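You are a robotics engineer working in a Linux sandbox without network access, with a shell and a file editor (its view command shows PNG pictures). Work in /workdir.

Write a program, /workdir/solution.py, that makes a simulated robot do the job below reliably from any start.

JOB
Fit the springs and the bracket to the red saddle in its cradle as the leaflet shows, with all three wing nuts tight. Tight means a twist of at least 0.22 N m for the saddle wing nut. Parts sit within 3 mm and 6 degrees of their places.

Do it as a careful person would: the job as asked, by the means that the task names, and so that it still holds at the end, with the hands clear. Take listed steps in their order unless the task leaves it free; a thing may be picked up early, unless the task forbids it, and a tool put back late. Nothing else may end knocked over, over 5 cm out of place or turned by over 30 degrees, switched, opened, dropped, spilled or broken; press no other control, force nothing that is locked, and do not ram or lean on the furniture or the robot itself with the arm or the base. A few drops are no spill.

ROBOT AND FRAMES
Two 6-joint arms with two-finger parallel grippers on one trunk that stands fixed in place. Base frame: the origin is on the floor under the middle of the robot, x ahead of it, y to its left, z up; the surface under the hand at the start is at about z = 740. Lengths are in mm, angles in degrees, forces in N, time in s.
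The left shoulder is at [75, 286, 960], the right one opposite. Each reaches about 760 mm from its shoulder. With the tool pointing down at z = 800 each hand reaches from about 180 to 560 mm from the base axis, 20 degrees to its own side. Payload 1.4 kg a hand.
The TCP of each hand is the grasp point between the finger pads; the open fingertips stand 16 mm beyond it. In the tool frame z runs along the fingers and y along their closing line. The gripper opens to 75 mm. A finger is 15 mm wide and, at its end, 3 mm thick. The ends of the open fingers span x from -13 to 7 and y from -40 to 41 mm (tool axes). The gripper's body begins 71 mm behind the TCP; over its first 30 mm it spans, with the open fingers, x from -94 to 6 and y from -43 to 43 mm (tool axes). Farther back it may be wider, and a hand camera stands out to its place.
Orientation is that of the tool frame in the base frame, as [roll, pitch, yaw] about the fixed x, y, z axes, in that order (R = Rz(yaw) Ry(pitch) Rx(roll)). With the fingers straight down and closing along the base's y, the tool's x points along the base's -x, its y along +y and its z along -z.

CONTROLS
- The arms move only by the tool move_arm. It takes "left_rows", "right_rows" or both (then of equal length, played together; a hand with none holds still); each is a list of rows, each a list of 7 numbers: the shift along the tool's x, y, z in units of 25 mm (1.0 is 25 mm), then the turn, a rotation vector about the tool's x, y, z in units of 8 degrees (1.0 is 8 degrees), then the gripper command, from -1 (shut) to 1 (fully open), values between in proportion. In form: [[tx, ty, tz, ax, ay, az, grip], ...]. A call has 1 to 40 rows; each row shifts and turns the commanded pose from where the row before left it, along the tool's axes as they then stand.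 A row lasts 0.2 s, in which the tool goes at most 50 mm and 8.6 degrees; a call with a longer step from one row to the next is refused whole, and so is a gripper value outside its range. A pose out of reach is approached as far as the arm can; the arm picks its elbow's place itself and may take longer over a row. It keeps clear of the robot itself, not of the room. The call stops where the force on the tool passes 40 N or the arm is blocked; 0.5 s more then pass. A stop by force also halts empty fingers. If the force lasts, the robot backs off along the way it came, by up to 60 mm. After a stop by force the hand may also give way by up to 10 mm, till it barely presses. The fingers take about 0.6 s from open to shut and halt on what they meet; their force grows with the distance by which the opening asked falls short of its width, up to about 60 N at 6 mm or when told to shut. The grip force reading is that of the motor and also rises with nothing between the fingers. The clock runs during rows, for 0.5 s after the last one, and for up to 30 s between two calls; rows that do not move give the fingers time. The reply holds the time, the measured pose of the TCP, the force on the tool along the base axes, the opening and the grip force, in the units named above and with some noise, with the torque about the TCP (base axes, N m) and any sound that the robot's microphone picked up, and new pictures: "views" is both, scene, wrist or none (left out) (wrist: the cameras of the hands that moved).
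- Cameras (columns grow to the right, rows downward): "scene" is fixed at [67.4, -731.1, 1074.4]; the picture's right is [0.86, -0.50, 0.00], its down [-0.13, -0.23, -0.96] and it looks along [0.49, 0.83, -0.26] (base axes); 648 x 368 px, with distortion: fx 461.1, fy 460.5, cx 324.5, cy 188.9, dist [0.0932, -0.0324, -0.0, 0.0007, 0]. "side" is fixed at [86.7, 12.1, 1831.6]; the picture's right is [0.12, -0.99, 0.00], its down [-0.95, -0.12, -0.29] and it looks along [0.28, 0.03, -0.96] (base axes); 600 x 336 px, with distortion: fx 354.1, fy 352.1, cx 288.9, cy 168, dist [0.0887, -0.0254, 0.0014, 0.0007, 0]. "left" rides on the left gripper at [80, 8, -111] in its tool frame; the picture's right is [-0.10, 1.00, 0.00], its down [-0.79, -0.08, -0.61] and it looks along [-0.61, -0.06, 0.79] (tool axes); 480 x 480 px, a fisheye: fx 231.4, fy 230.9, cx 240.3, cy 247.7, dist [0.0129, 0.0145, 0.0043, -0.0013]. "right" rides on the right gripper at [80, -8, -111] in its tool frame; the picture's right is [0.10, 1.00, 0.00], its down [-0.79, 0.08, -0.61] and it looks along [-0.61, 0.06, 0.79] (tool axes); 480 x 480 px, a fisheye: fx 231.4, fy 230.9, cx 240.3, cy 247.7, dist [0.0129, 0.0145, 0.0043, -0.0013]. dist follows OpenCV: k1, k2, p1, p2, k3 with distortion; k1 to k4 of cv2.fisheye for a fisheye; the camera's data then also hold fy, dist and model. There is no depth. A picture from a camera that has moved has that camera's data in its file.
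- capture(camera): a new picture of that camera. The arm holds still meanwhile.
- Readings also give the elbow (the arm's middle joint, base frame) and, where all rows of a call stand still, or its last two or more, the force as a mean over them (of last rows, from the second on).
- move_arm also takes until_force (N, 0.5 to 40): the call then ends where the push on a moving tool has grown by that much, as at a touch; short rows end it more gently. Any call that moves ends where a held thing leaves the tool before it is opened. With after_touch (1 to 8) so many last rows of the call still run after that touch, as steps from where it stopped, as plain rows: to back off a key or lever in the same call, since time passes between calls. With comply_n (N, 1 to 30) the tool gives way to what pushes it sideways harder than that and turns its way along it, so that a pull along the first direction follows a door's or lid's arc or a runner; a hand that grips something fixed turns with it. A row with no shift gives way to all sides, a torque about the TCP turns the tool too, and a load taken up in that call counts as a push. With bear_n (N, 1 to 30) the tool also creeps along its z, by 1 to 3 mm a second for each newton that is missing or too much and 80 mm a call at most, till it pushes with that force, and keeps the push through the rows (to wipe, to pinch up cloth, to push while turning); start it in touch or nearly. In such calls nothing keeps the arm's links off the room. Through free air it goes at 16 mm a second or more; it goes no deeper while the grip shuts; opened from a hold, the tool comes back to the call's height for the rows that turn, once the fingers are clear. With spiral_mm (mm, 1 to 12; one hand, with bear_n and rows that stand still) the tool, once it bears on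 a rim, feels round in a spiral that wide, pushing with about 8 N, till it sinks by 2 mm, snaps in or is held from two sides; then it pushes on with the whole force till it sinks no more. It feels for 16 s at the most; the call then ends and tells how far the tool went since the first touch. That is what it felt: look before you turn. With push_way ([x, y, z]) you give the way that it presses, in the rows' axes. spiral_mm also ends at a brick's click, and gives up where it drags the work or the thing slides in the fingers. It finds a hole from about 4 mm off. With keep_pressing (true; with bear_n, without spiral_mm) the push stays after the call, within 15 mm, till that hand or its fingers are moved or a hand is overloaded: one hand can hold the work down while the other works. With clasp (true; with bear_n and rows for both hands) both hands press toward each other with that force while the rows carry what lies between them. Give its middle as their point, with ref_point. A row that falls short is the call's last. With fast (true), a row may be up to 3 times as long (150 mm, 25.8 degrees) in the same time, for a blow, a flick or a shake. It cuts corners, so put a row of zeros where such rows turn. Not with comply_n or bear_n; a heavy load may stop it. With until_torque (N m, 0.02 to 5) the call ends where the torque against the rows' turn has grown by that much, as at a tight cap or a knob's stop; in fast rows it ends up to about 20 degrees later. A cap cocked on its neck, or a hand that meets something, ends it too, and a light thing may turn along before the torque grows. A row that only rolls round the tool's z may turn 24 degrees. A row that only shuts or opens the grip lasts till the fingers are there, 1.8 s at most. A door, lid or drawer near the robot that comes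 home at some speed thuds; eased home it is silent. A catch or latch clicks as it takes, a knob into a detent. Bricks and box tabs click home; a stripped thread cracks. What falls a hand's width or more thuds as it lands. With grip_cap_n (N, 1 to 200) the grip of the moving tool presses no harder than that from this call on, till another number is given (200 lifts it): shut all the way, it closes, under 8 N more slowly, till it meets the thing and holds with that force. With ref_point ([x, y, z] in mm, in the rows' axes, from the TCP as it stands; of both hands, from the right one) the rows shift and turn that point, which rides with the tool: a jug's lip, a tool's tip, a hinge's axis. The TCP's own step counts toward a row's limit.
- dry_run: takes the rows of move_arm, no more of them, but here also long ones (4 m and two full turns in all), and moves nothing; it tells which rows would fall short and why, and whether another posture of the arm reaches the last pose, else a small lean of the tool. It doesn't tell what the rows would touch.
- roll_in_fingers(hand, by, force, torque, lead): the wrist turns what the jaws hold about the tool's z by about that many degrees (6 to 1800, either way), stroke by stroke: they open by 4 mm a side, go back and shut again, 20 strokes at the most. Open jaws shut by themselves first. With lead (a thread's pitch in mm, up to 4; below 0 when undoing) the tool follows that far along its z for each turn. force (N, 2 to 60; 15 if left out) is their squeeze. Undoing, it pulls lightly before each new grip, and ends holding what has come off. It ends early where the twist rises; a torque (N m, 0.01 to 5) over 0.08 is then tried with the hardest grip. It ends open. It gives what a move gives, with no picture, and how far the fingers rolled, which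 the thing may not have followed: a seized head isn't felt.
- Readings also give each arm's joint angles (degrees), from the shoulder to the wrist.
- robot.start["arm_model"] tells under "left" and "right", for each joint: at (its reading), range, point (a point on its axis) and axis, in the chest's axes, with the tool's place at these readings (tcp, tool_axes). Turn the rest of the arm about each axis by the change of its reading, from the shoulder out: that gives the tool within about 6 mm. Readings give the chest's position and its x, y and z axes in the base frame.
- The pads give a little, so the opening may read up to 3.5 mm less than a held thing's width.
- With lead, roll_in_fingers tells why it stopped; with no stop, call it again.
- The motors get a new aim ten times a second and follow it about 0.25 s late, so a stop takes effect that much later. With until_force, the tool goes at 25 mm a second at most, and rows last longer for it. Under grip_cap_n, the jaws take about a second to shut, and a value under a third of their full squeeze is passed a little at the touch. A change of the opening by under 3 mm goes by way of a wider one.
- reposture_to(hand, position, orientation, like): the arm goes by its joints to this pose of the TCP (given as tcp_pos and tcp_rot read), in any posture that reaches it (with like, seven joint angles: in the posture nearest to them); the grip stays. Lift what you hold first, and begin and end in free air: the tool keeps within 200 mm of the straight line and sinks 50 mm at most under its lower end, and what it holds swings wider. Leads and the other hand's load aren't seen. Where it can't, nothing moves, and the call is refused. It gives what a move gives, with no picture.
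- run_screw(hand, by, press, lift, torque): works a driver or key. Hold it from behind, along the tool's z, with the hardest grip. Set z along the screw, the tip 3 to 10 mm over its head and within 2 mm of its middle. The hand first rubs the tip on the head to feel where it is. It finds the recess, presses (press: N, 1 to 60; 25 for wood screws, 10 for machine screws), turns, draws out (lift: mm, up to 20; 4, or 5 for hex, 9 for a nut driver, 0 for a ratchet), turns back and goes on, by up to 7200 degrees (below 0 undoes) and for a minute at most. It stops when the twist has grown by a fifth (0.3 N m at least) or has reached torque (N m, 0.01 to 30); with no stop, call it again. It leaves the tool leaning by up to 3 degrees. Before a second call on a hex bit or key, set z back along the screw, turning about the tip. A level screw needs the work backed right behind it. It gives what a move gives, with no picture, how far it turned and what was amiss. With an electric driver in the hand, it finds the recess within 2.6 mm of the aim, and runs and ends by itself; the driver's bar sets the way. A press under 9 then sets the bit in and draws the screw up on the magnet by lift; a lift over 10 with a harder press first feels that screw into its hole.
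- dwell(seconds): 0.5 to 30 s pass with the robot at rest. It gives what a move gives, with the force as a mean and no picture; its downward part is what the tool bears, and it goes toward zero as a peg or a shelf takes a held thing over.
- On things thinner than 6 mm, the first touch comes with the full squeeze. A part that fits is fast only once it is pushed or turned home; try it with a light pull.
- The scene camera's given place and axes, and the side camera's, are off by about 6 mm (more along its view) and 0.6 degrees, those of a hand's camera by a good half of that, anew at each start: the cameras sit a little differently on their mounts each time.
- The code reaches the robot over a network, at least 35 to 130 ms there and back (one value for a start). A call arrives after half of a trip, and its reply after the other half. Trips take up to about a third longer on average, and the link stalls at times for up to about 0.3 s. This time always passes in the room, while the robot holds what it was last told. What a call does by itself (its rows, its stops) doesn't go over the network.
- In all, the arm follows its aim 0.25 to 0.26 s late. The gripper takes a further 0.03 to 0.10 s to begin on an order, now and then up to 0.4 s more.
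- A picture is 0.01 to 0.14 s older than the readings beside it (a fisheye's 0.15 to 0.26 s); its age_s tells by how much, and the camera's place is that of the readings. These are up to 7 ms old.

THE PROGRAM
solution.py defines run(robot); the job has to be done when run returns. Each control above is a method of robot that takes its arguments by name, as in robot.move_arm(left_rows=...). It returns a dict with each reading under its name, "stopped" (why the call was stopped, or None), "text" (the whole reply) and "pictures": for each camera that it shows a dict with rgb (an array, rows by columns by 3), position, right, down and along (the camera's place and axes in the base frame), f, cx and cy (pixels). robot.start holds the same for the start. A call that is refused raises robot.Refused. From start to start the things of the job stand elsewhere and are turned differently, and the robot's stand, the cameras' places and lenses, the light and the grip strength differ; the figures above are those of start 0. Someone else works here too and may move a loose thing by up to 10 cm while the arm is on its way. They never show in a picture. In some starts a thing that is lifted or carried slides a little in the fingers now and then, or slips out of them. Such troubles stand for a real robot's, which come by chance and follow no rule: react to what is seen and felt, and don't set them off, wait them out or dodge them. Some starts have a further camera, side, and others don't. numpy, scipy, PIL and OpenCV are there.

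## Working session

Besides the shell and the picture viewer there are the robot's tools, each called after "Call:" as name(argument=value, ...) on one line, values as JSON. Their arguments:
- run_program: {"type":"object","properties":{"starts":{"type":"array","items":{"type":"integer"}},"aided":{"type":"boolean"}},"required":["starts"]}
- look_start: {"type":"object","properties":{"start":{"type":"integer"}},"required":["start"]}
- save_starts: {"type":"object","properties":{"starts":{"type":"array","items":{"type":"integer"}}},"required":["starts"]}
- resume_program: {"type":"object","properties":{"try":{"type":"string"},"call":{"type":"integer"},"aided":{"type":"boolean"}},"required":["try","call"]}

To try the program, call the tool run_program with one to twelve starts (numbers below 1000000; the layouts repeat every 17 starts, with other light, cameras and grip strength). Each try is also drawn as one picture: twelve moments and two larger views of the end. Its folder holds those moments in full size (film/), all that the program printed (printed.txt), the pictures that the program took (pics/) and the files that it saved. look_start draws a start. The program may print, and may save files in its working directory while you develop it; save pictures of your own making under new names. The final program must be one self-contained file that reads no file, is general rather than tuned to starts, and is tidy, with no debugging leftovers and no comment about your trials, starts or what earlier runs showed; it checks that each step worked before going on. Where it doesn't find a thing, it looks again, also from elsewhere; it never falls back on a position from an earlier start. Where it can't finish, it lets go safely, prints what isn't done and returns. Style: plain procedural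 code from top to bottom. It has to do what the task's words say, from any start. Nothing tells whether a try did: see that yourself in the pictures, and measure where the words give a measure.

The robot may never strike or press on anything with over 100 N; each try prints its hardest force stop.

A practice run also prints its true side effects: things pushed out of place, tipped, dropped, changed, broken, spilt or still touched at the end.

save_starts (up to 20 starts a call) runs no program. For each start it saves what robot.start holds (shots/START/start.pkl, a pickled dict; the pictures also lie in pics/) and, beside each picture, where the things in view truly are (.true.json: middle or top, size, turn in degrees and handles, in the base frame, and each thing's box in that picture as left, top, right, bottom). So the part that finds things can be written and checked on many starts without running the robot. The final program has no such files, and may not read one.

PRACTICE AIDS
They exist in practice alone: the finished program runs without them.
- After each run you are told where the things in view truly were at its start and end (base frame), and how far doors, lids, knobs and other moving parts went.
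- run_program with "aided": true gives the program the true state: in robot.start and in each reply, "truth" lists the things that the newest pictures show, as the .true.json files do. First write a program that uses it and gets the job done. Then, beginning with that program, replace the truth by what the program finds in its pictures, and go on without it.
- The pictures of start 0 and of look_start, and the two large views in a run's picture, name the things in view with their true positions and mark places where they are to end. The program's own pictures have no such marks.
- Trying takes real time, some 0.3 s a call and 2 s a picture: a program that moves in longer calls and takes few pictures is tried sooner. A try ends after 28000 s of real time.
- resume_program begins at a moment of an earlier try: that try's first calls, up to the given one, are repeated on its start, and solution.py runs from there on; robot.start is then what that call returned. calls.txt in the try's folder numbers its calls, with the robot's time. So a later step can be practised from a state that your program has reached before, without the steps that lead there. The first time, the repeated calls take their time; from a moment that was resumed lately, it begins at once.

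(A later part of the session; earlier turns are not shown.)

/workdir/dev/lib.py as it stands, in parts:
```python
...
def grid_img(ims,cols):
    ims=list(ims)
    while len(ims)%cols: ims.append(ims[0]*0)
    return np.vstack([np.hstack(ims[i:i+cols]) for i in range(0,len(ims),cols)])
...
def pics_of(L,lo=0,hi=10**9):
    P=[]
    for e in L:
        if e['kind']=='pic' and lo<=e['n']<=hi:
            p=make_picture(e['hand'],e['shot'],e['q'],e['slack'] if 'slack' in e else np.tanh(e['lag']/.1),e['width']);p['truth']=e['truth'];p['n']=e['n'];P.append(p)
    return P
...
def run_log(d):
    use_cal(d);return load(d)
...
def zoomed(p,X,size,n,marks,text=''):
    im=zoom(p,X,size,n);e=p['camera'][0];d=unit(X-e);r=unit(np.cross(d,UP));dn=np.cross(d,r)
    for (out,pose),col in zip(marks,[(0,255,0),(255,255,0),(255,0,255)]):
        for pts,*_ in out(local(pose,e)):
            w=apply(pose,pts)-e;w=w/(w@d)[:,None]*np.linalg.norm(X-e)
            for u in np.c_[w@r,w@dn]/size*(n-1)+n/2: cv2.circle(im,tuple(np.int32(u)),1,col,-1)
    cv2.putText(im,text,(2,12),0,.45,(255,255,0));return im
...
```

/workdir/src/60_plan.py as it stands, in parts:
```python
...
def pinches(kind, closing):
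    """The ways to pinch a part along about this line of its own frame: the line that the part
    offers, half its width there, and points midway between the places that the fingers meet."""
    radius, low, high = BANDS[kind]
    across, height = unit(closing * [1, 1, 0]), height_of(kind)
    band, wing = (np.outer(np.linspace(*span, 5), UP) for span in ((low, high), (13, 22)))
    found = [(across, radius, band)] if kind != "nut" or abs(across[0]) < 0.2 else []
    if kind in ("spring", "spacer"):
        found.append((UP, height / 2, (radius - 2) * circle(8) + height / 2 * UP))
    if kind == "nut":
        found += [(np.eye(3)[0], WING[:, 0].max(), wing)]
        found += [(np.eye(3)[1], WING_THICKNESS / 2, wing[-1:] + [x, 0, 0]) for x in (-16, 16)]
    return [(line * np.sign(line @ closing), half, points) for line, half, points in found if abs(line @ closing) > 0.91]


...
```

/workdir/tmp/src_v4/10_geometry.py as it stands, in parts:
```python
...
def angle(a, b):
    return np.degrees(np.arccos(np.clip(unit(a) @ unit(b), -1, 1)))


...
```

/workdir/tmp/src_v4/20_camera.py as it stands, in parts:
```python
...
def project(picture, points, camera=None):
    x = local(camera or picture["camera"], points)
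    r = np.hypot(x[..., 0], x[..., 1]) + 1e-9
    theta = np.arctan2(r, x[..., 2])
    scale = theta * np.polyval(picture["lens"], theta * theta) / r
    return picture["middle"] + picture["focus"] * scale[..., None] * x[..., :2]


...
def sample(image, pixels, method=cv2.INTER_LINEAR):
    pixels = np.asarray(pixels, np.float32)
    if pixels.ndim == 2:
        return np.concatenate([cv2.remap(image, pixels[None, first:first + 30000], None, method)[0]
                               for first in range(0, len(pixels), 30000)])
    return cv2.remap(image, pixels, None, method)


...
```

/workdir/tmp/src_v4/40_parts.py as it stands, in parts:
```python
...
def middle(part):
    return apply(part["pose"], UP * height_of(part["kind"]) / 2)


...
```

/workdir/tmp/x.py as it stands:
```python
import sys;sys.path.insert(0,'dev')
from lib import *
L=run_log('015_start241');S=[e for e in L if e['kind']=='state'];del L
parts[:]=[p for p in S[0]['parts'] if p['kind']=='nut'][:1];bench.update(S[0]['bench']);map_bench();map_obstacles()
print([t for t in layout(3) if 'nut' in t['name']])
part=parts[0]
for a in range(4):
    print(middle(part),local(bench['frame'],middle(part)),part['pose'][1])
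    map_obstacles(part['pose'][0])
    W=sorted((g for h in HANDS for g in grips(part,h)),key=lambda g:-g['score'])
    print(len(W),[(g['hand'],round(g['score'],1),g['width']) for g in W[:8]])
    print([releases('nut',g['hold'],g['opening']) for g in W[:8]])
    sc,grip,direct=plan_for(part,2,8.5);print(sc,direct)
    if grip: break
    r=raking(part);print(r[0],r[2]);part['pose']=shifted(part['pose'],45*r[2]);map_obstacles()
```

```bash
cd /workdir && cat src/70_survey.py
```

```text
# ---------------------------------------------------------------- looking round
# Postures of the left arm that look down from high up; the right arm mirrors them.
HIGH_VIEWS = np.array([[-50.0, 20, 85, 60, 0, 0], [-55, 27, 80, 62, -20, 60], [-15, 25, 78, 55, 20, -60],
                       [-10, 10, 95, 60, 0, 0]])
# Closer views, as (x and y in the saddle's frame, distance, tilt, lean to the side, roll).
CLOSE_VIEWS = {"right": [(-90, -450, 190, 0, 0, 0), (40, -470, 200, 10, 15, -50), (200, -400, 190, 20, 0, 0),
                         (220, -290, 190, 20, -10, 35), (60, -300, 170, 10, 0, 0), (0, -330, 190, 0, 20, 70),
                         (-110, -300, 170, 0, -15, -60), (-120, -160, 180, 10, 0, 0), (30, -190, 190, 20, -10, -30),
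                         (0, -60, 220, 25, 10, 30)],
               "left": [(0, 330, 230, 0, 0, 0), (20, 300, 230, 15, -15, -60), (0, 80, 200, 0, 15, 60),
                        (40, 60, 190, 20, 0, 0), (-120, 40, 190, 0, -10, -40), (0, -60, 200, 5, -20, -60),
                        (-120, -130, 180, 0, 0, 0), (10, -150, 190, 20, 10, 40), (-70, -280, 190, 15, 0, 0),
                        (50, -280, 200, 25, -10, -25)]}
# The share of a part's outline that has to show for it to count as clearly seen.
CLEARLY_SEEN = 0.38


def view_posture(hand, target, distance, tilt, side=0, roll=0):
    """The posture nearest to the wished view of the target, or None."""
    heading = heading_to(hand, target)
    sight = rot([0, -15, 0]) @ UP
    costs, poses = [], []
    for more in range(-10, 51, 5):
        for share in (1, 0.5, 0):
            axes = rot(heading * UP) @ rot([side * share, 0, 0]) @ pointing(0, tilt + more, roll * share)
            for farther in range(0, 200, 15):
                costs.append(abs(more) / 10 + farther / 30 + 3 * (1 - share))
                poses.append((target - axes @ (MOUNT[hand][0] + sight * (distance + farther)), axes))
    poses = stack(poses)
    free = (joint_room(hand, poses) > 5) & (np.minimum(*clearance(poses, FULL_OPENING)) > 22)
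    free &= rigid_postures(hand, poses)[:, 2] > STRETCHED_ELBOW - 5
    best = np.where(free, costs, np.inf).argmin()
    return posture(hand, (poses[0][best], poses[1][best])) if free.any() else None


def look_at(robot, hand, target, *view):
    """A list with the picture of the target from this view, empty if the arm can't take it."""
    goal = view_posture(hand, target, *view)
    if goal is None or not travel(robot, hand, goal, FULL_OPENING):
        return []
    return [take_picture(robot, hand)]


def stack_top(stud):
    """The height up to which the fitted parts cover the stud."""
    return max([PAN_TOP] + [SEATS["washer"] if part["kind"] == "bracket" else SEATS[part["kind"]] + height_of(part["kind"])
                            for part in parts if "stud" in part and (part["stud"] == stud or part["kind"] == "bracket")])


def studs_outline(eye):
    """The edges of the studs' ends, as far as no part hides them."""
    outline = []
    for stud in range(3):
        top = np.r_[STUDS[stud], STUD_TOP]
        points, tangents, outward, channel = part_outline("stud", eye - top)[0]
        bare = points[:, 2] > max(stack_top(stud) - STUD_TOP, -25)
        outline.append((points[bare] + top, tangents[bare], outward[bare], channel))
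    return outline


def place_bench(pictures):
    rough = find_saddle(pictures)
    if rough:
        pose, _ = fit_pose(saddle_outline, rough, pictures, [20, 20, 5, 1e-3, 1e-3, 5], [8, 4, 2, 1.5])
        bench["saddle"] = pose[0] * [1, 1, 0], pose[1]
        bench["frame"] = pose[0] * [1, 1, 0], np.eye(3)
        map_bench()
    return rough


def close_views(robot, offset=0):
    map_obstacles(wary=True)
    return [picture for hand, views in CLOSE_VIEWS.items() for x, y, *view in views
            for picture in look_at(robot, hand, apply(bench["frame"], [x + offset, y + offset, TABLE_TOP]), *view)]


def survey(robot):
    """Look at the bench from many sides, calibrate the arms and find the saddle. Returns the pictures."""
    pictures = []
    for hand, other, mirror in (("left", "right", 1), ("right", "left", [-1, 1, 1, 1, -1, -1])):
        play(robot, other, paced(other, [arms[other]["aim"], PARKED[other]]))
        for goal in HIGH_VIEWS * mirror:
            play(robot, hand, paced(hand, [arms[hand]["aim"], goal]))
            pictures.append(take_picture(robot, hand))
    if not place_bench(calibrate(pictures, match_features(pictures), (10, 5, 2, 1))):
        return None
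    pictures += close_views(robot)
    matches = match_features(pictures)
    place_bench(calibrate(pictures, matches, (10, 5, 2, 1)))
    pictures = calibrate(pictures, matches, (3, 1.5, 0.7, 0.4, 0.4), height_at)
    if not place_bench(pictures):
        return None
    near = [p for p in pictures if np.linalg.norm(p["camera"][0] - bench["frame"][0] - STUD_TOP * UP) < 330]
    bench["saddle"], _ = fit_pose(studs_outline, bench["saddle"], near, [3, 3, 1e-3, 1e-3, 1e-3, 1], [4, 3, 2, 1.5])
    bench["rest"] = bench["saddle"]
    return pictures


def forget(*gone):
    parts[:] = [part for part in parts if all(part is not other for other in gone)]


def note_parts(pictures, place=None):
    """Add the parts that the pictures show, round the place or anywhere, to those that are known."""
    found = [] if any(part["kind"] == "bracket" for part in parts) else find_bracket(pictures)
    for part in parts + found:
        if part["kind"] == "bracket" or "stud" in part:
            explain(pictures, part)
    found += find_parts(pictures, [kind for kind in COUNTS if kind != "bracket" and still_needed(kind)], place)
    for part in found:
        part["checked"] = place is not None and np.linalg.norm((middle(part) - place)[:2]) < 40
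        near = 16 if part["checked"] or part["support"] > CLEARLY_SEEN else 30
        same = [other for other in parts if "stud" not in other and np.linalg.norm(middle(other) - middle(part)) < near]
        if part["checked"] or all(part["support"] > other["support"] for other in same):
            forget(*same)
            parts.append(part)
            log('  found', part['kind'], middle(part), 'tilt', tilt_of(part), 'sup', part['support'], 'area', part.get('area'))
    for kind in COUNTS:
        forget(*(part for part in loose_parts(kind)[still_needed(kind):] if part["support"] < CLEARLY_SEEN))
    map_obstacles()


@cache
def viewpoints(hand):
    """Tool poses all round the origin, from which the hand's camera sees it, and the camera's places."""
    sights = [rot([aside, up, 0]) @ UP for aside, up in ((0, -15), (0, 5), (-30, -14), (30, -14))]
    poses, eyes = [], []
    for heading, tilt, spin, sight in product(range(0, 360, 20), (20, 35, 50, 63), range(-120, 121, 30), sights):
        axes = pointing(heading, tilt, spin) @ swing(sight, UP)
        for distance in (125, 150, 180, 220, 270, 330):
            eyes.append(-distance * axes @ sight)
            poses.append((eyes[-1] - axes @ MOUNT[hand][0], axes))
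    return stack(poses), np.array(eyes)


def look_round(robot, hand, place, count):
    """Pictures of a place from near by, and from as many sides as can be."""
    poses, eyes = viewpoints(hand)
    poses = shifted(poses, place)
    q = rigid_postures(hand, poses)
    choices = np.flatnonzero((joint_room(hand, poses) > 6) & (q[:, 2] > STRETCHED_ELBOW))
    choices = choices[np.minimum(*clearance((poses[0][choices], poses[1][choices]), FULL_OPENING)) > 18]
    lines = place + eyes[choices, None] * np.linspace(0.2, 1, 30)[:, None]
    hidden = (height_at(lines, bench["blocks"]) > lines[..., 2] - 8).any(1)
    q, eyes = q[choices], eyes[choices]
    cost = np.linalg.norm(eyes, axis=1) + 150 * hidden + np.abs(q[:, 4:]) @ [0.4, 0.15]
    pictures = []
    for _ in range(min(count, len(choices))):
        best = (cost + 0.4 * np.abs(q - arms[hand]["q"]).max(1)).argmin()
        cost += 2.2 * np.maximum(70 - angle(eyes, eyes[best]), 0)
        if travel(robot, hand, posture(hand, (poses[0][choices[best]], poses[1][choices[best]])), FULL_OPENING):
            pictures.append(take_picture(robot, hand))
    return pictures


def look_closely(robot, place):
    """Look at a place from several sides and note the parts round it."""
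    log('LOOK', place)
    map_obstacles(wary=True)
    place = np.r_[place[:2], BOARD_TOP + 8]
    note_parts(look_round(robot, nearest_hand(place), place, 4), place)


def look_again(robot, part):
    forget(part)
    look_closely(robot, middle(part))


def still_needed(kind):
    return COUNTS[kind] - sum(part["kind"] == kind and "stud" in part for part in parts)


def search(robot, kind, offset):
    """Look over the whole bench anew for parts of this kind."""
    log('SEARCH', kind)
    forget(*(part for other in COUNTS if other == kind or not still_needed(other) for part in loose_parts(other)))
    note_parts(close_views(robot, offset))


def loose_parts(kind):
    """The loose parts of this kind, the most clearly seen first."""
    return sorted((part for part in parts if part["kind"] == kind and "stud" not in part), key=lambda part: -part["support"])
```

```bash
cd /workdir && export OMP_NUM_THREADS=1 OPENBLAS_NUM_THREADS=1 && sed -i 's/if abs(line @ closing) > 0.91\]/if abs(line @ closing) > 0.87]/' src/60_plan.py && python tmp/x.py | cut -c1-1500; grep -hE "PLAN nut.*tilt (6|7|8|9|1[0-9])[0-9]" runs/01[345]_*/log.txt | cut -c1-200
```

```text
[{'name': 'saddle wing nut', 'centre': [554.0, -100.0, 760.0], 'size': [41.0, 17.0, 23.0], 'yaw': -146.0, 'tilt': 0, 'foot_top_z': [749.0, 772.0]}, {'name': 'saddle wing nut', 'centre': [325.0, -133.0, 760.0], 'size': [41.0, 17.0, 23.0], 'yaw': -28.0, 'tilt': 0, 'foot_top_z': [749.0, 772.0], 'box': [109, 195, 122, 220]}, {'name': 'saddle wing nut', 'centre': [378.0, 1.0, 749.0], 'size': [41.0, 17.0, 23.0], 'yaw': 8.0, 'tilt': 85, 'foot_top_z': [733.0, 765.0], 'box': [188, 208, 205, 233]}]
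[379.48   0.98 747.59] [ -88.22 -189.34  747.59] [[-0.91 -0.4  -0.12]
 [-0.09 -0.09  0.99]
 [-0.41  0.91  0.04]]
0 []
[]
-inf False
left [-0.73  0.68  0.  ]
[346.63  31.73 747.59] [-121.08 -158.59  747.59] [[-0.91 -0.4  -0.12]
 [-0.09 -0.09  0.99]
 [-0.41  0.91  0.04]]
0 []
[]
-inf False
left [-0.29  0.96  0.  ]
[333.55  74.79 747.59] [-134.15 -115.53  747.59] [[-0.91 -0.4  -0.12]
 [-0.09 -0.09  0.99]
 [-0.41  0.91  0.04]]
0 []
[]
-inf False
left [-0.18  0.98  0.  ]
[325.32 119.03 747.59] [-142.38  -71.29  747.59] [[-0.91 -0.4  -0.12]
 [-0.09 -0.09  0.99]
 [-0.41  0.91  0.04]]
0 []
[]
-inf False
left [-0.1  1.   0. ]
[449 1014] PLAN nut [ 370.78 -336.83  747.25] r 312.95 tilt 118.20 right grip 5.44 lean -40.00 w 41.00 -27.75
[326 856] PLAN nut 2 [516.45  13.61 757.26] tilt 143.12
[363 976] PLAN nut 2 [425.77 -49.18 779.66] tilt 115.08 right grip 7.66 lean 55.00 w 3.80 False -9.47
[429 1159] PLAN nut 2 [410.73 -22.5  751.13] tilt 176.11 left grip 4.72 lean 30.00 w 41.00 False -39.85
[536 1481] PLAN nut 2 [456.95 560.56 747.23] tilt 118.50 left grip 10.22 lean 0.00 w 41.00 False -37.74
[1026 2272] PLAN nut 2 [ 371.18 -336.73  747.23] tilt 118.50 right grip 1.53 lean 67.50 w 41.00 False 1.86
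[1036 2300] PLAN nut 2 [ 373.27 -335.21  747.23] tilt 118.50 right grip 1.59 lean 67.50 w 41.00 False 1.91
[955 2078] PLAN nut 2 [ 294.97 -226.8   746.01] tilt 117.89 right grip -0.33 lean 45.00 w 41.00 False -8.00
[966 2112] PLAN nut 2 [ 294.77 -227.04  746.81] tilt 119.97 right grip -1.13 lean 47.50 w 41.00 False -8.59
```

```bash
cd /workdir && sed -n '/^def edge_/,$p' src/20_camera.py; grep -n "^def " src/20_camera.py; sed -n '/^def map_obstacles/,$p' src/40_parts.py
```

```text
def edge_strength(picture, along, normal, channel, pixels):
    inner, outer = (sum(colours(picture, pixels + (side * normal + way * along)[:, None], cv2.INTER_CUBIC)
                        for way in (-1, 0, 1)) / 3 for side in (-0.5, 0.5))
    if channel == "red":
        return (inner - outer) @ [1.5, -2.5, 0.8]
    if channel == "grey":
        return np.log((outer + 0.1) / (inner + 0.1)) @ [1, 0, -1]
    if channel == "dark":
        return np.log((outer @ [0.5, 0.5, 0] + 0.3) / (inner @ [0.5, 0.5, 0] + 0.3))
    return np.linalg.norm(inner - outer, axis=2) / (inner.mean((1, 2))[:, None] + 0.3)


def find_edges(picture, pixels, normal, gauge, reach):
    """For each pixel: how far off its edge lies along the normal, and how strong it is."""
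    offsets = np.arange(-reach - 1, reach + 1.01, 0.5)
    line = pixels + offsets[:, None] * normal[:, None]
    drop, visible = gauge(line[:, 1:-1]), sample(picture["open"], line, cv2.INTER_NEAREST)
    before, peak, after = drop[:, :-2], drop[:, 1:-1], drop[:, 2:]
    merit = np.where((peak >= before) & (peak > after), np.maximum(peak, 0), 0) * visible[:, :-4] * visible[:, 4:]
    best = (np.arange(len(pixels)), (np.sqrt(merit) * np.exp(-0.5 * (offsets[2:-2] / reach) ** 2)).argmax(1))
    fine = 0.25 * (before[best] - after[best]) / np.minimum(before[best] - 2 * peak[best] + after[best], -1e-6)
    return offsets[2:-2][best[1]] + np.clip(fine, -0.25, 0.25), np.where(visible[:, len(offsets) // 2] > 0, merit[best], np.nan)


def edge_match(outline, pose, pictures, shifts):
    """For each of these shifts of a thing: how well its outline lies on the pictures' edges, from 0 to 1."""
    found, total = np.zeros(len(shifts)), 0
    for picture, _, pixels, slope, _, gauge in pictured_edges(outline, pose, pictures):
        moved = pixels + shifts @ slope
        visible = sample(cv2.erode(picture["open"], np.ones((3, 3))), moved, cv2.INTER_NEAREST)
        found, total = found + (np.sqrt(np.clip(gauge(moved) / 0.3, 0, 1)) * visible).sum(0), total + visible.sum(0)
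    return found / np.maximum(total, 20)


def fit_pose(outline, pose, pictures, spread, reaches, prior=None, axes=(np.eye(3), np.eye(3))):
    """Move a thing till its outline lies on the pictures' edges.

    outline(eye) gives the outline in the thing's frame. spread tells how far the thing may shift
    and turn from the prior pose, along and about the given axes. Returns the pose and the share of the
    visible outline that lies on an edge."""
    prior = prior or pose
    hold = block_diag(*axes).T / np.array(spread, float)[:, None]
    support = 0.0
    for reach in reaches:
        rows, misses = [hold], [hold @ np.r_[prior[0] - pose[0], rotvec(prior[1] @ pose[1].T)]]
        found = total = 0
        for picture, points, pixels, slope, normal, gauge in pictured_edges(outline, pose, pictures):
            miss, strength = find_edges(picture, pixels, normal, gauge, reach)
            slope = np.einsum("nij,nj->ni", slope, normal)
            trust = np.clip(np.nan_to_num(strength) / 0.12 - 0.15, 0, 1)
            weight = trust / np.sqrt(1 + (miss / (0.3 * reach)) ** 2) / (0.4 * reach)
            rows.append(weight[:, None] * np.c_[slope, np.radians(np.cross(points - pose[0], slope))])
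            misses.append(weight * miss)
            found += (np.sqrt(trust) * np.exp(-miss ** 2)).sum()
            total += np.isfinite(strength).sum()
        step = np.linalg.lstsq(np.vstack(rows), np.concatenate(misses), rcond=None)[0]
        pose = pose[0] + step[:3], rot(step[3:]) @ pose[1]
        support = found / max(total, 20)
    return pose, support


def spot(outline, pose, centre, picture, reach, give, sag=False):
    """Find a thing in one picture, within reach of where it is expected: (pose, support).

    give tells how far it may have turned about its own axes. One picture doesn't tell the distance,
    so the thing is taken to be about as high as expected; with sag, it may have slid down."""
    centre = apply(pose, centre)
    axes = swing(UP, centre - picture["camera"][0])
    shifts = level_grid([-reach] * 2, [reach + 0.1] * 2, 0, 0.75).reshape(-1, 3) @ axes.T
    best = (edge_match(outline, pose, [picture], shifts) - 0.12 * (shifts ** 2).sum(1) / reach ** 2).argmax()
    found, own = shifted(pose, shifts[best]), local(pose, centre)
    for reaches in ([4, 3, 2], [2, 1.5]):
        found, support = fit_pose(outline, found, [picture], [2, 2, 1e-3, *give], reaches, (found[0], pose[1]), (axes, pose[1]))
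        slides = np.outer(np.arange(-15, 15, 0.2), axes[:, 2])
        x, y, z = (apply(found, own) + slides - centre).T
        cost = x * x + y * y + np.where(sag & (z < 0), 3 * np.log(1 + z * z / 2), (3 - 1.5 * sag) * z * z)
        found = shifted(found, slides[cost.argmin()])
    return found, support


# ---------------------------------------------------------------- self-calibration

def finger_outline(width):
    outline = []
    for side in (-1, 1):
        corners = np.array([(-35, 0.95, -18), (-15.8, 0.65, 4.5), (-6.3, 0.15, TIP), (5.5, 0.15, TIP),
                            (5.5, 2.83, TIP), (5.65, 6.25, -4)])
        corners[:, 1] = side * (corners[:, 1] + width / 2)
        points, tangents = polyline(corners, 2.0)
        outward = side * np.cross(tangents, [-0.6, 0, 0.8])
        outline.append((points, tangents, outward, "dark"))
    return outline


def fingertips_seen(pictures):
    """Where the middle between the open fingertips lies in the frame of their hand's camera."""
    bare = dict(pictures[0], camera=MOUNT[pictures[0]["hand"]], open=np.ones_like(pictures[0]["open"]),
                smooth=np.sort([picture["smooth"] for picture in pictures], axis=0)[int(0.7 * len(pictures))])
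    outline = finger_outline(FULL_OPENING)
    pose, _ = fit_pose(lambda eye: outline, (np.zeros(3), np.eye(3)), [bare],
                       [5, 3, 5, 0.3, 0.3, 0.3], [24, 18, 14, 10, 6, 4, 2, 1.5])
    return local(bare["camera"], apply(pose, [0, 0, TIP]))


def level_grid(low, high, z, step=1.0):
    x, y = np.meshgrid(np.arange(low[0], high[0], step), np.arange(low[1], high[1], step), indexing="ij")
    return np.stack([x, y, np.full_like(x, z)], axis=-1)


def bench_features(picture):
    """SIFT features of the picture laid flat on the bench: their rays, looks and rough places."""
    eye = picture["camera"][0]
    grid = level_grid(eye[:2] - [150, 350], eye[:2] + [400, 350], BOARD_TOP)
    pixels = project(picture, grid)
    flat = np.uint8(sample(picture["rgb"], pixels, cv2.INTER_CUBIC) @ np.float32([0, 0.4, 0.6]))
    mask = sample(cv2.erode(picture["open"], np.ones((19, 19))), pixels, cv2.INTER_NEAREST)
    sift = cv2.SIFT_create(1500, contrastThreshold=0.015)
    spots = {spot.pt: cv2.KeyPoint(*spot.pt, spot.size, 0, 0, spot.octave)
             for spot in sift.detect(flat, mask) if spot.size < 14}
    spots, looks = sift.compute(flat, list(spots.values()))
    if len(spots) < 10:
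        return None
    places = grid[0, 0] + np.array([(spot.pt[1], spot.pt[0], 0) for spot in spots])
    return unit(local(picture["camera"], places)), np.sqrt(looks / looks.sum(1, keepdims=True)), np.float32(places)


def match_features(pictures):
    """Pairs of picture numbers, and the two rays that see the same spot in them."""
    features = [(i, f) for i, f in enumerate(map(bench_features, pictures)) if f]
    pairs, rays = [], []
    for n, (i, a) in enumerate(features):
        for j, b in features[:n]:
            apart = np.maximum(np.abs(a[2][:, :1] - b[2][:, 0]), np.abs(a[2][:, 1:2] - b[2][:, 1])) > 80
            unlike = 1 - a[1] @ b[1].T + apart
            best = unlike.argmin(1)
            first, second = np.partition(unlike, 1, axis=1)[:, :2].T
            good = (unlike.min(0)[best] == first) & (first < 0.09) & (first < 0.56 * second)
            pairs += [(i, j)] * int(good.sum())
            rays.append(np.stack([a[0][good], b[0][best[good]]], axis=1))
    return np.array(pairs), np.vstack(rays)


def calibrate(pictures, matches, scales, surface=None):
    """Find both arms' errors, so that the fingertips are where they are seen and rays to the same
    spot meet; with surface, which gives the bench's height at any place, they meet on the bench.
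    Returns the pictures that agree with the others."""
    tips = {hand: fingertips_seen([p for p in pictures if p["hand"] == hand]) for hand in HANDS}
    pairs, rays = matches

    def sight_lines(errors):
        cameras = [compose(true_tool(p["hand"], p["q"], p["slack"], errors[p["hand"]]),
                           true_mount(p["hand"], errors[p["hand"]])) for p in pictures]
        return (np.array([camera[0] for camera in cameras])[pairs],
                (np.array([camera[1] for camera in cameras])[pairs] @ rays[..., None])[..., 0])

    def landings(eyes, seen, z):
        return eyes + seen * (z - eyes[..., 2:]) / seen[..., 2:]

    def misfits(x):
        errors = dict(zip(HANDS, x.reshape(2, -1)))
        eyes, seen = sight_lines(errors)
        baseline = unit(eyes[:, :1] - eyes[:, 1:])
        normals = np.cross(baseline, seen)
        gaps = (normals[:, 0] * seen[:, 1]).sum(1) / np.sqrt((normals ** 2).sum((1, 2))) * pictures[0]["focus"][0]
        parallax = (np.diff(landings(eyes, seen, levels), axis=1) * baseline).sum((1, 2)) * seen[:, :, 2].prod(1)
        fingers = [local(true_mount(hand, errors[hand]), [0, 0, TIP]) - tips[hand] for hand in HANDS]
        drift = [true_tool(hand, MIDDLE_POSTURE, 0, errors[hand])[0] - forward(hand, MIDDLE_POSTURE)[0]
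                 for hand in HANDS]
        return np.r_[gaps, parallax[flat], np.ravel(fingers) / 0.1, np.ravel(drift) / 5,
                     ((x.reshape(2, -1) - USUAL_ERROR) / ERROR_SPREAD).ravel()]

    x = np.concatenate([arms[hand]["error"] for hand in HANDS])
    levels, flat = 0.0, np.zeros(len(pairs), bool)
    if surface:
        eyes, seen = sight_lines(dict(zip(HANDS, x.reshape(2, -1))))
        levels = surface(landings(eyes, seen, BOARD_TOP).mean(1))[:, None, None]
        apart = np.linalg.norm(np.diff(landings(eyes, seen, levels), axis=1), axis=(1, 2))
        flat = (levels.ravel() < BOARD_TOP + 7) & (apart < 1 + 0.05 * np.linalg.norm(eyes[:, 0] - eyes[:, 1], axis=1))
    count = len(pairs) + flat.sum()
    free = np.flatnonzero(np.tile(ERROR_SPREAD, 2) > 2e-3)
    for scale in scales:
        now = misfits(x)
        slopes = np.array([(misfits(x + 0.01 * np.eye(len(x))[k]) - now) / 0.01 for k in free]).T
        weight, step = np.ones(len(now)), np.zeros(len(free))
        for _ in range(5):
            gaps = (now + slopes @ step)[:count]
            weight[:count] = 1 / (1 + (gaps / scale) ** 2) / (1 + scale) ** 2
            step = np.linalg.solve((slopes.T * weight) @ slopes, -slopes.T @ (now * weight))
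        x[free] += step
    for hand, error in zip(HANDS, x.reshape(2, -1)):
        arms[hand]["error"] = error
    for picture in pictures:
        locate_picture(picture)
    gaps = np.abs(gaps[:len(pairs)])
    return [p for i, p in enumerate(pictures) if np.median(np.r_[gaps[(pairs == i).any(1)], 0]) < 1.5]



20:def true_stand(hand, error):
25:def true_tool(hand, q, slack, error):
31:def true_mount(hand, error):
35:def project(picture, points, camera=None):
43:def lens_rays(picture, pixels):
53:def on_level(picture, pixels, z):
59:def sample(image, pixels, method=cv2.INTER_LINEAR):
67:def colours(picture, pixels, method=cv2.INTER_LINEAR):
71:def open_view(picture):
88:def locate_picture(picture):
96:def make_picture(hand, shot, q, slack, width):
110:def polyline(corners, spacing):
121:def pictured_edges(outline, pose, pictures):
136:def edge_strength(picture, along, normal, channel, pixels):
148:def find_edges(picture, pixels, normal, gauge, reach):
160:def edge_match(outline, pose, pictures, shifts):
170:def fit_pose(outline, pose, pictures, spread, reaches, prior=None, axes=(np.eye(3), np.eye(3))):
197:def spot(outline, pose, centre, picture, reach, give, sag=False):
218:def finger_outline(width):
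230:def fingertips_seen(pictures):
240:def level_grid(low, high, z, step=1.0):
245:def bench_features(picture):
262:def match_features(pictures):
278:def calibrate(pictures, matches, scales, surface=None):
def map_obstacles(without=(0, 0), wary=False):
    """Bring the height maps up to date: with every thing as it is, and with every thing widened.
    What stands at the place without is left out; wary allows for parts that are not known."""
    heights = bench["heights"].copy()
    spared = local(bench["frame"], [*without[:2], 0])[:2]
    for stud in STUDS[np.linalg.norm(STUDS - spared, axis=1) > 8]:
        cv2.circle(heights, np.int32(stud - MAP_LOW + 0.5)[::-1].tolist(), 4, STUD_TOP, -1)
    for part in parts:
        if np.linalg.norm(local(bench["frame"], part["pose"][0])[:2] - spared) > 8:
            points = local(bench["frame"], apply(part["pose"], skin(part["kind"], 0.8)))
            cells = np.int32(np.clip(points[:, :2], MAP_LOW, MAP_HIGH - 1) - MAP_LOW + 0.5)
            np.maximum.at(heights, tuple(cells.T), np.float32(points[:, 2]))
    bench["blocks"] = cv2.dilate(heights, np.ones((19, 19)))
    if wary:
        y = np.arange(MAP_LOW[1], MAP_HIGH[1])
        heights = np.maximum(heights, np.float32(TABLE_TOP + np.where((y < -430) | (y > 170), 75, 53)))
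    bench["near"] = cv2.dilate(heights, np.ones((5, 5)))
    bench["wide"] = cv2.dilate(heights, cv2.getStructuringElement(cv2.MORPH_ELLIPSE, (23, 23)))
```

```bash
cd /workdir && export OMP_NUM_THREADS=1 OPENBLAS_NUM_THREADS=1 && rm -f tmp/a.png && cat > tmp/y.py <<'E'
import sys;sys.path.insert(0,'dev')
from lib import *
L=run_log('015_start241');S=[e for e in L if e['kind']=='state'];P=pics_of(L,0,400);del L
part=[p for p in S[0]['parts'] if p['kind']=='nut'][0]
X=middle(part)
P=[p for p in P if sample(p['open'],project(p,X[None]),cv2.INTER_NEAREST)[0]>0]
P.sort(key=lambda p:np.linalg.norm(p['camera'][0]-X))
ch=[]
for p in P:
    if all(angle(p['camera'][0]-X,q['camera'][0]-X)>15 for q in ch): ch.append(p)
ims=[zoomed(p,X,80,330,[(partial(part_outline,'nut'),part['pose'])] if i%2 else [],str(p['n'])) for p in ch[:6] for i in (0,1)]
cv2.imwrite('tmp/a.png',grid_img(ims,4))
E
python tmp/y.py; sed -n '/^\[29[0-9] /,/^\[428 /p' runs/014_start224/log.txt | cut -c1-170 | head -60
```

```text
[291 828]   found spring [ 364.29 -179.02  769.  ] tilt 0.00 sup 0.50 area 413.39 rough 221.18
[291 828]   found washer [427.86 -82.56 750.  ] tilt 0.00 sup 0.68 area 139.59 rough 38.55
[291 828]   found washer [392.85 -85.65 750.  ] tilt 0.00 sup 0.62 area 177.29 rough 43.17
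[291 828]   found nut [373.25  -0.14 751.5 ] tilt 0.00 sup 0.34 area 185.42 rough 32.43
[291 828]   found nut [ 325.53 -132.87  760.5 ] tilt 0.00 sup 0.48 area 100.99 rough 32.78
[291 828] LOOK [ 564.75 -184.38  763.18]
[300 860]   found spring [ 474.74 -181.8   769.  ] tilt 0.00 sup 0.54 area 525.80 rough 187.35
[300 860]   found cup [ 501.65 -289.64  745.  ] tilt 0.00 sup 0.68 area 209.90 rough 19.74
[300 860] PLAN nut [373.25  -0.14 751.5 ] r 433.64 tilt 0.00 left grip 9.76 lean 5.00 w 3.80 -9.64
[303 879]   spot nut [-6.02  1.05 -0.91] [ 0.   -0.    1.06] sup 0.25 TRUE [11, 0, -2] z733 t85/0
[303 879] LOOK [373.25  -0.14 751.5 ]
[313 914]   found nut [375.63   1.55 748.37] tilt 97.09 sup 0.27 area 322.09 rough 39.53
[313 914]   found washer [392.19 -83.48 750.  ] tilt 0.00 sup 0.74 area 128.06 rough 35.16
[313 914]   found washer [426.74 -81.06 750.  ] tilt 0.00 sup 0.69 area 79.69 rough 31.55
[313 914]   found washer [351.59 -76.08 750.  ] tilt 0.00 sup 0.74 area 70.07 rough 17.58
[313 914] PLAN nut [ 325.53 -132.87  760.5 ] r 313.75 tilt 0.00 right grip 11.13 lean 5.00 w 3.80 -9.95
[315 926]   spot nut [0.44 0.62 0.09] [ 0.   -0.    0.83] sup 0.72 TRUE [-1, -1, -1] z749 t0/0
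[319 932]   down [-1.34 -0.65 -5.1 ] [-1. -1.  0.] trim [ 0.05  0.09 -0.14  0.12  0.01  0.07]
[321 934]   shut 2.90 3.80 [-1.53 -0.42 -5.12] [ 0.2 -0.1  0.6]
[322 936]   lifted [-1.76 -0.85 28.08] [ 0.   0.  -1.2] 2.90
[323 936]   spot nut [-0.2   0.18 -0.16] [-0.21 -0.29  0.64] sup 0.69 TRUE [-1, 0, 0] z782 t0/0
[323 936] SET DOWN nut [388.42 -55.78 776.02] [31.79 42.81 93.16 43.33  2.29 76.05]
[327 944]   set [378.77 -44.47 748.95] 0.64 [0.7 0.5 4. ]
[330 948] LOOK [378.64 -44.5  760.45]
[339 979]   found nut [380.51   1.83 750.51] tilt 91.27 sup 0.33 area 322.47 rough 32.97
[339 979]   found spring [ 364.92 -179.48  769.  ] tilt 0.00 sup 0.52 area 409.54 rough 256.02
[339 979]   found nut [378.67 -45.21 760.5 ] tilt 0.00 sup 0.39 area 87.18 rough 48.11
[339 979] LOOK [380.51   1.83 750.51]
[349 1025]   found nut [376.85   1.33 751.82] tilt 90.29 sup 0.30 area 362.62 rough 43.46
[349 1025]   found nut [368.92 -58.24 756.23] tilt 118.50 sup 0.17 area 109.94 rough 29.17
[349 1025] PLAN nut [378.67 -45.21 760.5 ] r 408.01 tilt 0.00 left grip 9.37 lean 5.00 w 41.00 -10.03
[352 1039]   spot nut [-0.58 -0.12 -0.07] [ 0.   -0.    0.32] sup 0.51 TRUE [-1, 0, 0] z749 t0/0
[356 1044]   down [-1.04  0.33 -3.81] [-0.4  0.7  0.9] trim [ 0.04  0.25 -0.12  0.09  0.06  0.04]
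[358 1047]   shut 40.20 41.00 [-0.48 -0.23 -4.1 ] [-1.2  0.9  1.6]
[359 1049]   lifted [-0.53  0.95 25.87] [ 0.6 -0.3 -0.8] 40.20
[360 1049]   spot nut [0.41 0.55 0.26] [ 0.  -0.   0.4] sup 0.63 TRUE [-1, 0, -1] z778 t1/0
[360 1049] SET DOWN nut [460.33 418.32 759.02] [16.08 48.2  87.38 37.92  1.94 17.12]
[363 1060]   set [462.61 418.76 739.99] 0.10 [ 0.1 -0.8  1.3]
[366 1064] LOOK [368.92 -58.24 756.23]
[377 1096]   found pad [337.28 -43.79 754.61] tilt 1.02 sup 0.66 area 511.47 rough 64.29
[377 1096]   found pad [ 486.6  -102.44  755.5 ] tilt 0.00 sup 0.75 area 165.64 rough 107.44
[377 1096]   found nut [379.41   1.37 750.97] tilt 72.65 sup 0.33 area 299.18 rough 47.55
[377 1096]   found washer [392.93 -85.   750.  ] tilt 0.00 sup 0.33 area 155.83 rough 27.20
[377 1096]   found washer [351.86 -76.74 750.  ] tilt 0.00 sup 0.31 area 194.43 rough 28.29
[377 1096] PLAN nut [ 554.85 -101.03  760.5 ] r 533.35 tilt 0.00 right grip 10.00 lean 35.00 w 3.80 -11.26
[379 1114]   spot nut [ 0.41 -0.68 -0.12] [-0.   -0.    0.14] sup 0.75 TRUE [-1, 2, 0] z749 t0/0
[382 1118]   down [-1.26  0.15 -0.76] [-0.9 -0.6  0. ] trim [-0.05  0.29 -0.37  0.08 -0.03  0.03]
[384 1120]   shut 2.70 3.80 [-1.24  0.27 -0.61] [-0.9 -0.6 -0.4]
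[385 1122]   lifted [-1.68 -0.51 25.93] [-0.1 -0.5 -0.9] 2.70
[386 1122]   spot nut [-0.08  0.   -0.15] [-0.   -0.   -0.02] sup 0.81 TRUE [0, 2, -1] z775 t1/0
[386 1122] SET DOWN nut [383.99 -70.9  777.35] [ 25.97  36.27 107.22  29.   -37.03 -77.26]
[389 1130]   set [379.58 -49.21 748.16] 0.70 [0.4 0.2 3.1]
[392 1134] LOOK [379.41   1.37 750.97]
[403 1171]   found nut [377.01   0.31 753.23] tilt 44.87 sup 0.25 area 266.12 rough 19.59
[403 1171]   found washer [353.5  -75.51 750.  ] tilt 0.00 sup 0.49 area 101.42 rough 17.87
[403 1171]   found washer [394.3  -83.74 750.  ] tilt 0.00 sup 0.51 area 102.23 rough 31.41
[403 1171] PLAN nut [377.01   0.31 753.23] r 436.25 tilt 44.87 left grip 5.63 lean 5.00 w 3.80 -14.93
[405 1188]   spot nut [ 2.24 -5.38  0.68] [ 0.25 -0.24 -0.35] sup 0.35 TRUE [-1, 6, -5] z733 t85/45
[408 1193]   down [-0.32 -0.08  1.39] [ 0.9 -0.4  0.1] trim [ 0.12  0.08  0.14 -0.04  0.2   0.06]
[410 1195]   shut 0.00 3.80 [-0.48  0.6   0.88] [ 1.3 -1.  -0.2]
```

View /workdir/tmp/a.png

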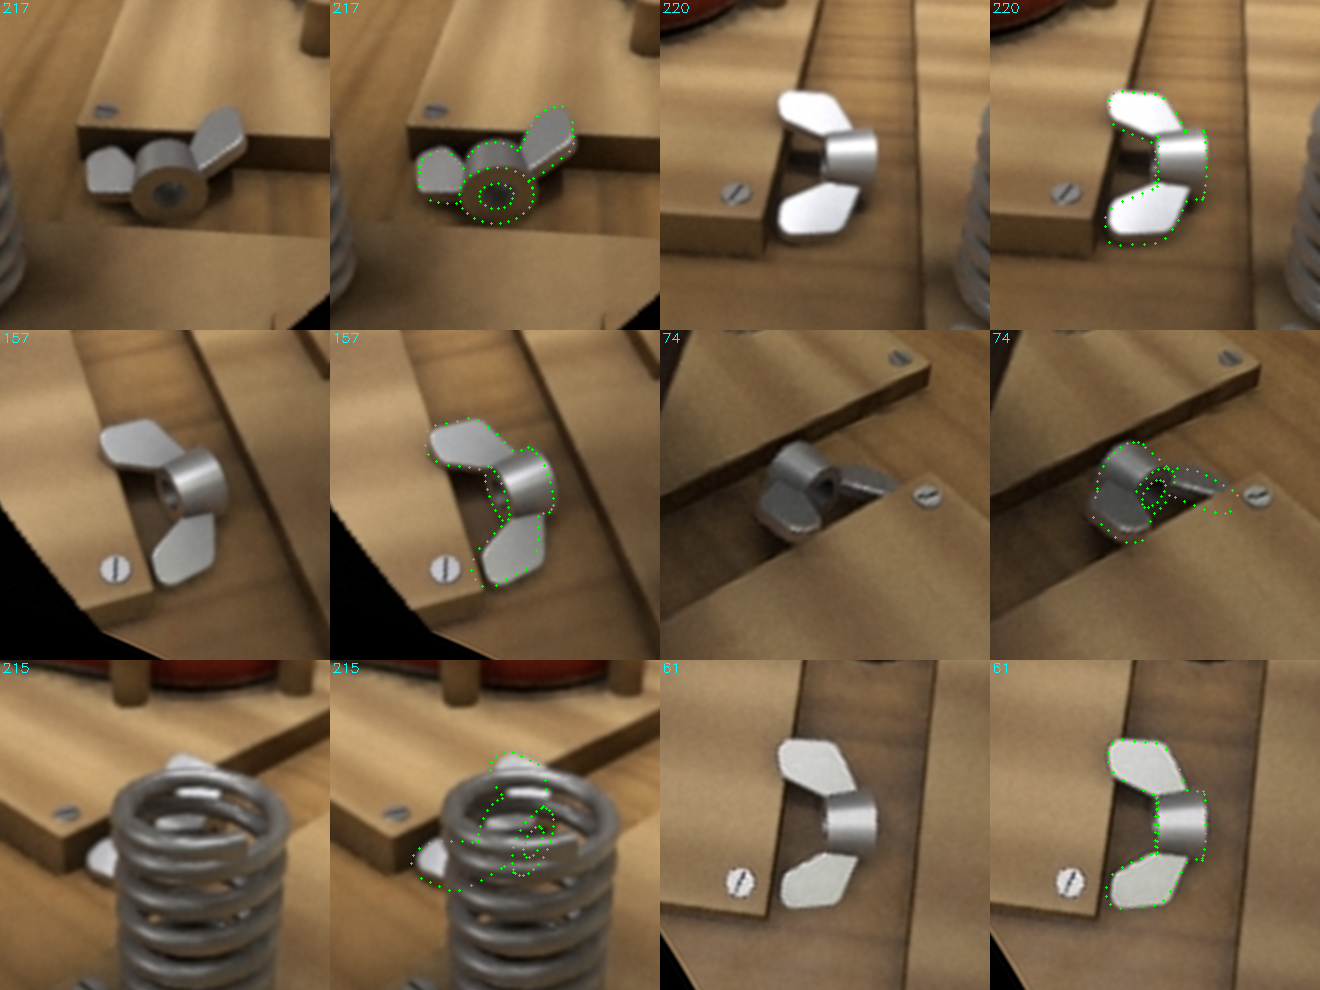

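```bash
cd /workdir && export OMP_NUM_THREADS=1 OPENBLAS_NUM_THREADS=1 && sed -i 's/if abs(line @ closing) > 0.87\]/if abs(line @ closing) > 0.9]/' src/60_plan.py && cat dev/catch.py && python dev/catch.py 015 | cut -c1-190 | awk 'NR<=150'
```

```text
import sys,re;sys.path.insert(0,'dev')
from lib import *
def vec(l,i=1): return np.array(re.findall(r'\[([^\]]*)\]',l)[i].replace(',',' ').split(),float)
R=[]
for d in sorted(sum((glob.glob(f'runs/{a}*') for a in sys.argv[1:]),[])):
    cur=None
    for l in open(d+'/log.txt'):
        if 'PUT ON' in l: kind,stud=l.split()[4:6];cur=None
        elif '  landed' in l and 'trim' in l: cur=dict(d=d[9:],n=l[1:].split()[0],kind=kind,stud=stud,land=vec(l),f=vec(l,2),ok=None,low=[]);R.append(cur)
        elif cur is None: continue
        elif '  level' in l: cur['level']=vec(l)
        elif '  sunk' in l: cur['sunk']=vec(l)
        elif '  lowered' in l: cur['low'].append(vec(l))
        elif 'RETRY' in l or 'NOT FITTED' in l: cur['ok']=False;cur=None
        elif 'FITTED' in l: cur['ok']=True;cur=None
ims=[]
for k in ('pad','cup','washer','bracket'):
    G=[r for r in R if r['kind']==k and r['ok']];F=[r for r in R if r['kind']==k and r['ok'] is False]
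    print(k,len(G),len(F))
    for key in ('land','level','sunk'): a=np.array([r[key] for r in G]);print('  ',key,a.mean(0),a.std(0),a.min(0),a.max(0))
    print('   end',np.percentile([np.hypot(*r['low'][-1][:2]) for r in G if r['low']] or [0],[50,90,100]))
    for r in F: print('    ',r['d'][5:],r['n'],r['stud'],r['land'].round(1),r['f'],r['level'].round(1),r.get('sunk',np.zeros(0)).round(1),r['low'][-1].round(1) if r['low'] else '')
    ims.append(scatter([([r['land'][0] for r in S],[r['land'][2] for r in S]) for S in (G,[],F)],(-2,12),(-7,5),350,k))
    ims.append(scatter([([r['land'][0]-r['level'][0] for r in S],[r['land'][2] for r in S]) for S in (G,[],F)],(-4,14),(-7,5),350,k+' slide'))
cv2.imwrite('tmp/a.png',grid_img(ims[::2]+ims[1::2],4))
pad 36 16
   land [ 5.45 -0.12 -1.32] [0.63 0.79 0.69] [ 3.42 -1.86 -2.98] [6.61 1.63 1.27]
   level [-2.43  0.01 -9.71] [1.56 1.65 2.3 ] [ -6.43  -4.12 -14.15] [ 0.46  2.63 -1.03]
   sunk [ -0.84   0.09 -14.43] [0.87 1.59 1.17] [ -2.49  -2.59 -17.39] [  1.2    3.71 -12.16]
   end [1.32 2.17 3.08]
     238 81 0 [ 5.1 -0.2 -0.6] [-1.3 -0.8  2.9] [-4.8  1.6  1. ] [ 4.3 -1.4  0.6] 
     240 85 0 [ 5.5 -0.2 -1.2] [-2.2  0.2  3.7] [-6.5 -0.4  0.7] [ 6.1 -2.3  0.1] 
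     240 94 0 [ 6.2 -0.3 -1.3] [-0.9  0.1  1.5] [-6.9 -0.1  0.7] [ 6.2 -2.6  0.2] 
     240 133 1 [ 6.   1.4 -1.7] [-0.9  0.2  0. ] [-12.4  -0.7   0.5] [] 
     240 141 1 [ 5.9  0.3 -2.8] [-0.5  0.   0.4] [-12.7  -3.3  -0.6] [] 
     240 149 1 [ 4.3  3.2 -0.6] [ 0.5 -0.2  0.6] [-11.    0.8  -1.3] [] 
     242 192 2 [ 5.4  1.5 -1.9] [0.5 0.2 1. ] [ -4.8  -2.8 -11.8] [ -2.2   0.9 -18.8] [-0.9  1.2  1.4]
     247 163 2 [ 6.1  1.1 -0.9] [-0.1 -1.5  2.5] [-11.    2.4   0.8] [] 
     250 80 0 [ 5.2  1.5 -0.4] [-0.3 -0.3  1. ] [-10.   -0.6   1.7] [] 
     250 88 0 [ 4.5 -0.6 -0.2] [-0.1 -1.3  1.1] [-8.1  1.8  0.5] [8.3 3.  0.2] 
     250 97 0 [3.  2.6 0.2] [-0.7 -0.4 -0.1] [ -0.5  -1.5 -10.9] [ -0.8   0.6 -17.3] [ 0.8 -0.2  0. ]
     250 125 0 [ 2.4 -1.8  1.4] [-0.7  0.1  0.7] [-8.1 -4.2  0.3] [4.  9.3 0.1] 
     250 134 0 [ 6.5 -2.   0.1] [0.6 0.2 1.9] [-7.9 -3.2  2. ] [4.6 7.3 1.2] 
     250 144 0 [ 7.1  1.7 -1.7] [0.4 0.2 0.7] [-6.4  1.5 -0.9] [ 6.1  1.4 -1.2] 
     250 221 1 [ 5.6  0.  -2.2] [ 0.  -1.   1.4] [-19.9  -0.1  -2.7] [] 
     250 356 2 [ 5.4 -0.3 -1.3] [-1.4  0.   3.5] [-0.8  2.5 -9.4] [  0.3  -0.6 -16.3] [ 0.4 -0.1  0.1]
cup 20 3
   land [ 3.35 -0.14 -1.9 ] [0.91 0.52 1.13] [ 1.13 -1.19 -3.96] [ 4.64  0.78 -0.02]
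   level [ -1.02   0.33 -11.7 ] [1.79 1.55 1.82] [ -4.5   -3.61 -14.42] [ 3.06  2.68 -7.84]
   sunk [ -1.2   -0.11 -14.86] [1.09 1.14 1.25] [ -3.37  -2.84 -17.32] [  0.97   1.69 -12.8 ]
   end [1.33 2.1  3.81]
     239 444 0 [ 2.6 -0.   2.4] [-3.1 -0.2  4.7] [-7.4 -2.  -3.6] [ 7.5  1.  -6. ] [ 8.   0.9 16.9]
     239 460 0 [ 3.3 -0.3  2.1] [-3.1  0.2  7.2] [-8.  -0.6 -4.6] [ 7.9 -0.5 -6. ] [ 8.  -2.8 16.7]
     239 475 0 [0.8 0.2 2.3] [-4.4 -0.2  7.4] [-8.8 -0.6 -6.1] [ 8.6 -0.5 -7. ] [17.2 -0.2  2.2]
washer 27 1
   land [ 4.93  0.07 -0.83] [0.61 0.67 1.11] [ 3.72 -1.41 -3.27] [6.07 1.37 1.1 ]
   level [-3.01 -0.09 -8.11] [1.79 1.6  1.09] [ -6.44  -4.32 -10.47] [ 1.99  1.91 -5.18]
   sunk [-0.2  -0.3  -8.81] [1.46 2.29 0.7 ] [ -3.61  -4.37 -10.62] [ 3.53  3.54 -7.42]
   end [2.18 3.36 4.41]
     244 612 2 [ 4.5 -0.2 -1.8] [-1.3  0.1  3.3] [-2.3 -1.3 -1. ] [-0.4  1.7 -1.8] 
bracket 9 1
   land [ 6.64  1.56 -1.77] [0.46 0.82 1.3 ] [ 5.67 -0.11 -4.78] [ 7.18  3.09 -0.54]
   level [ -3.9    0.23 -14.35] [1.05 3.01 1.39] [ -6.35  -4.73 -16.08] [ -2.75   7.22 -11.83]
   sunk [  0.52   1.71 -14.46] [2.69 1.33 1.71] [ -3.65   0.39 -17.49] [  6.68   3.89 -11.76]
   end [0. 0. 0.]
     244 416 2 [ 6.5  1.4 -0.8] [-0.3  0.  -0.4] [ -2.9   0.8 -13. ] [  1.    2.  -13.3] 
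```

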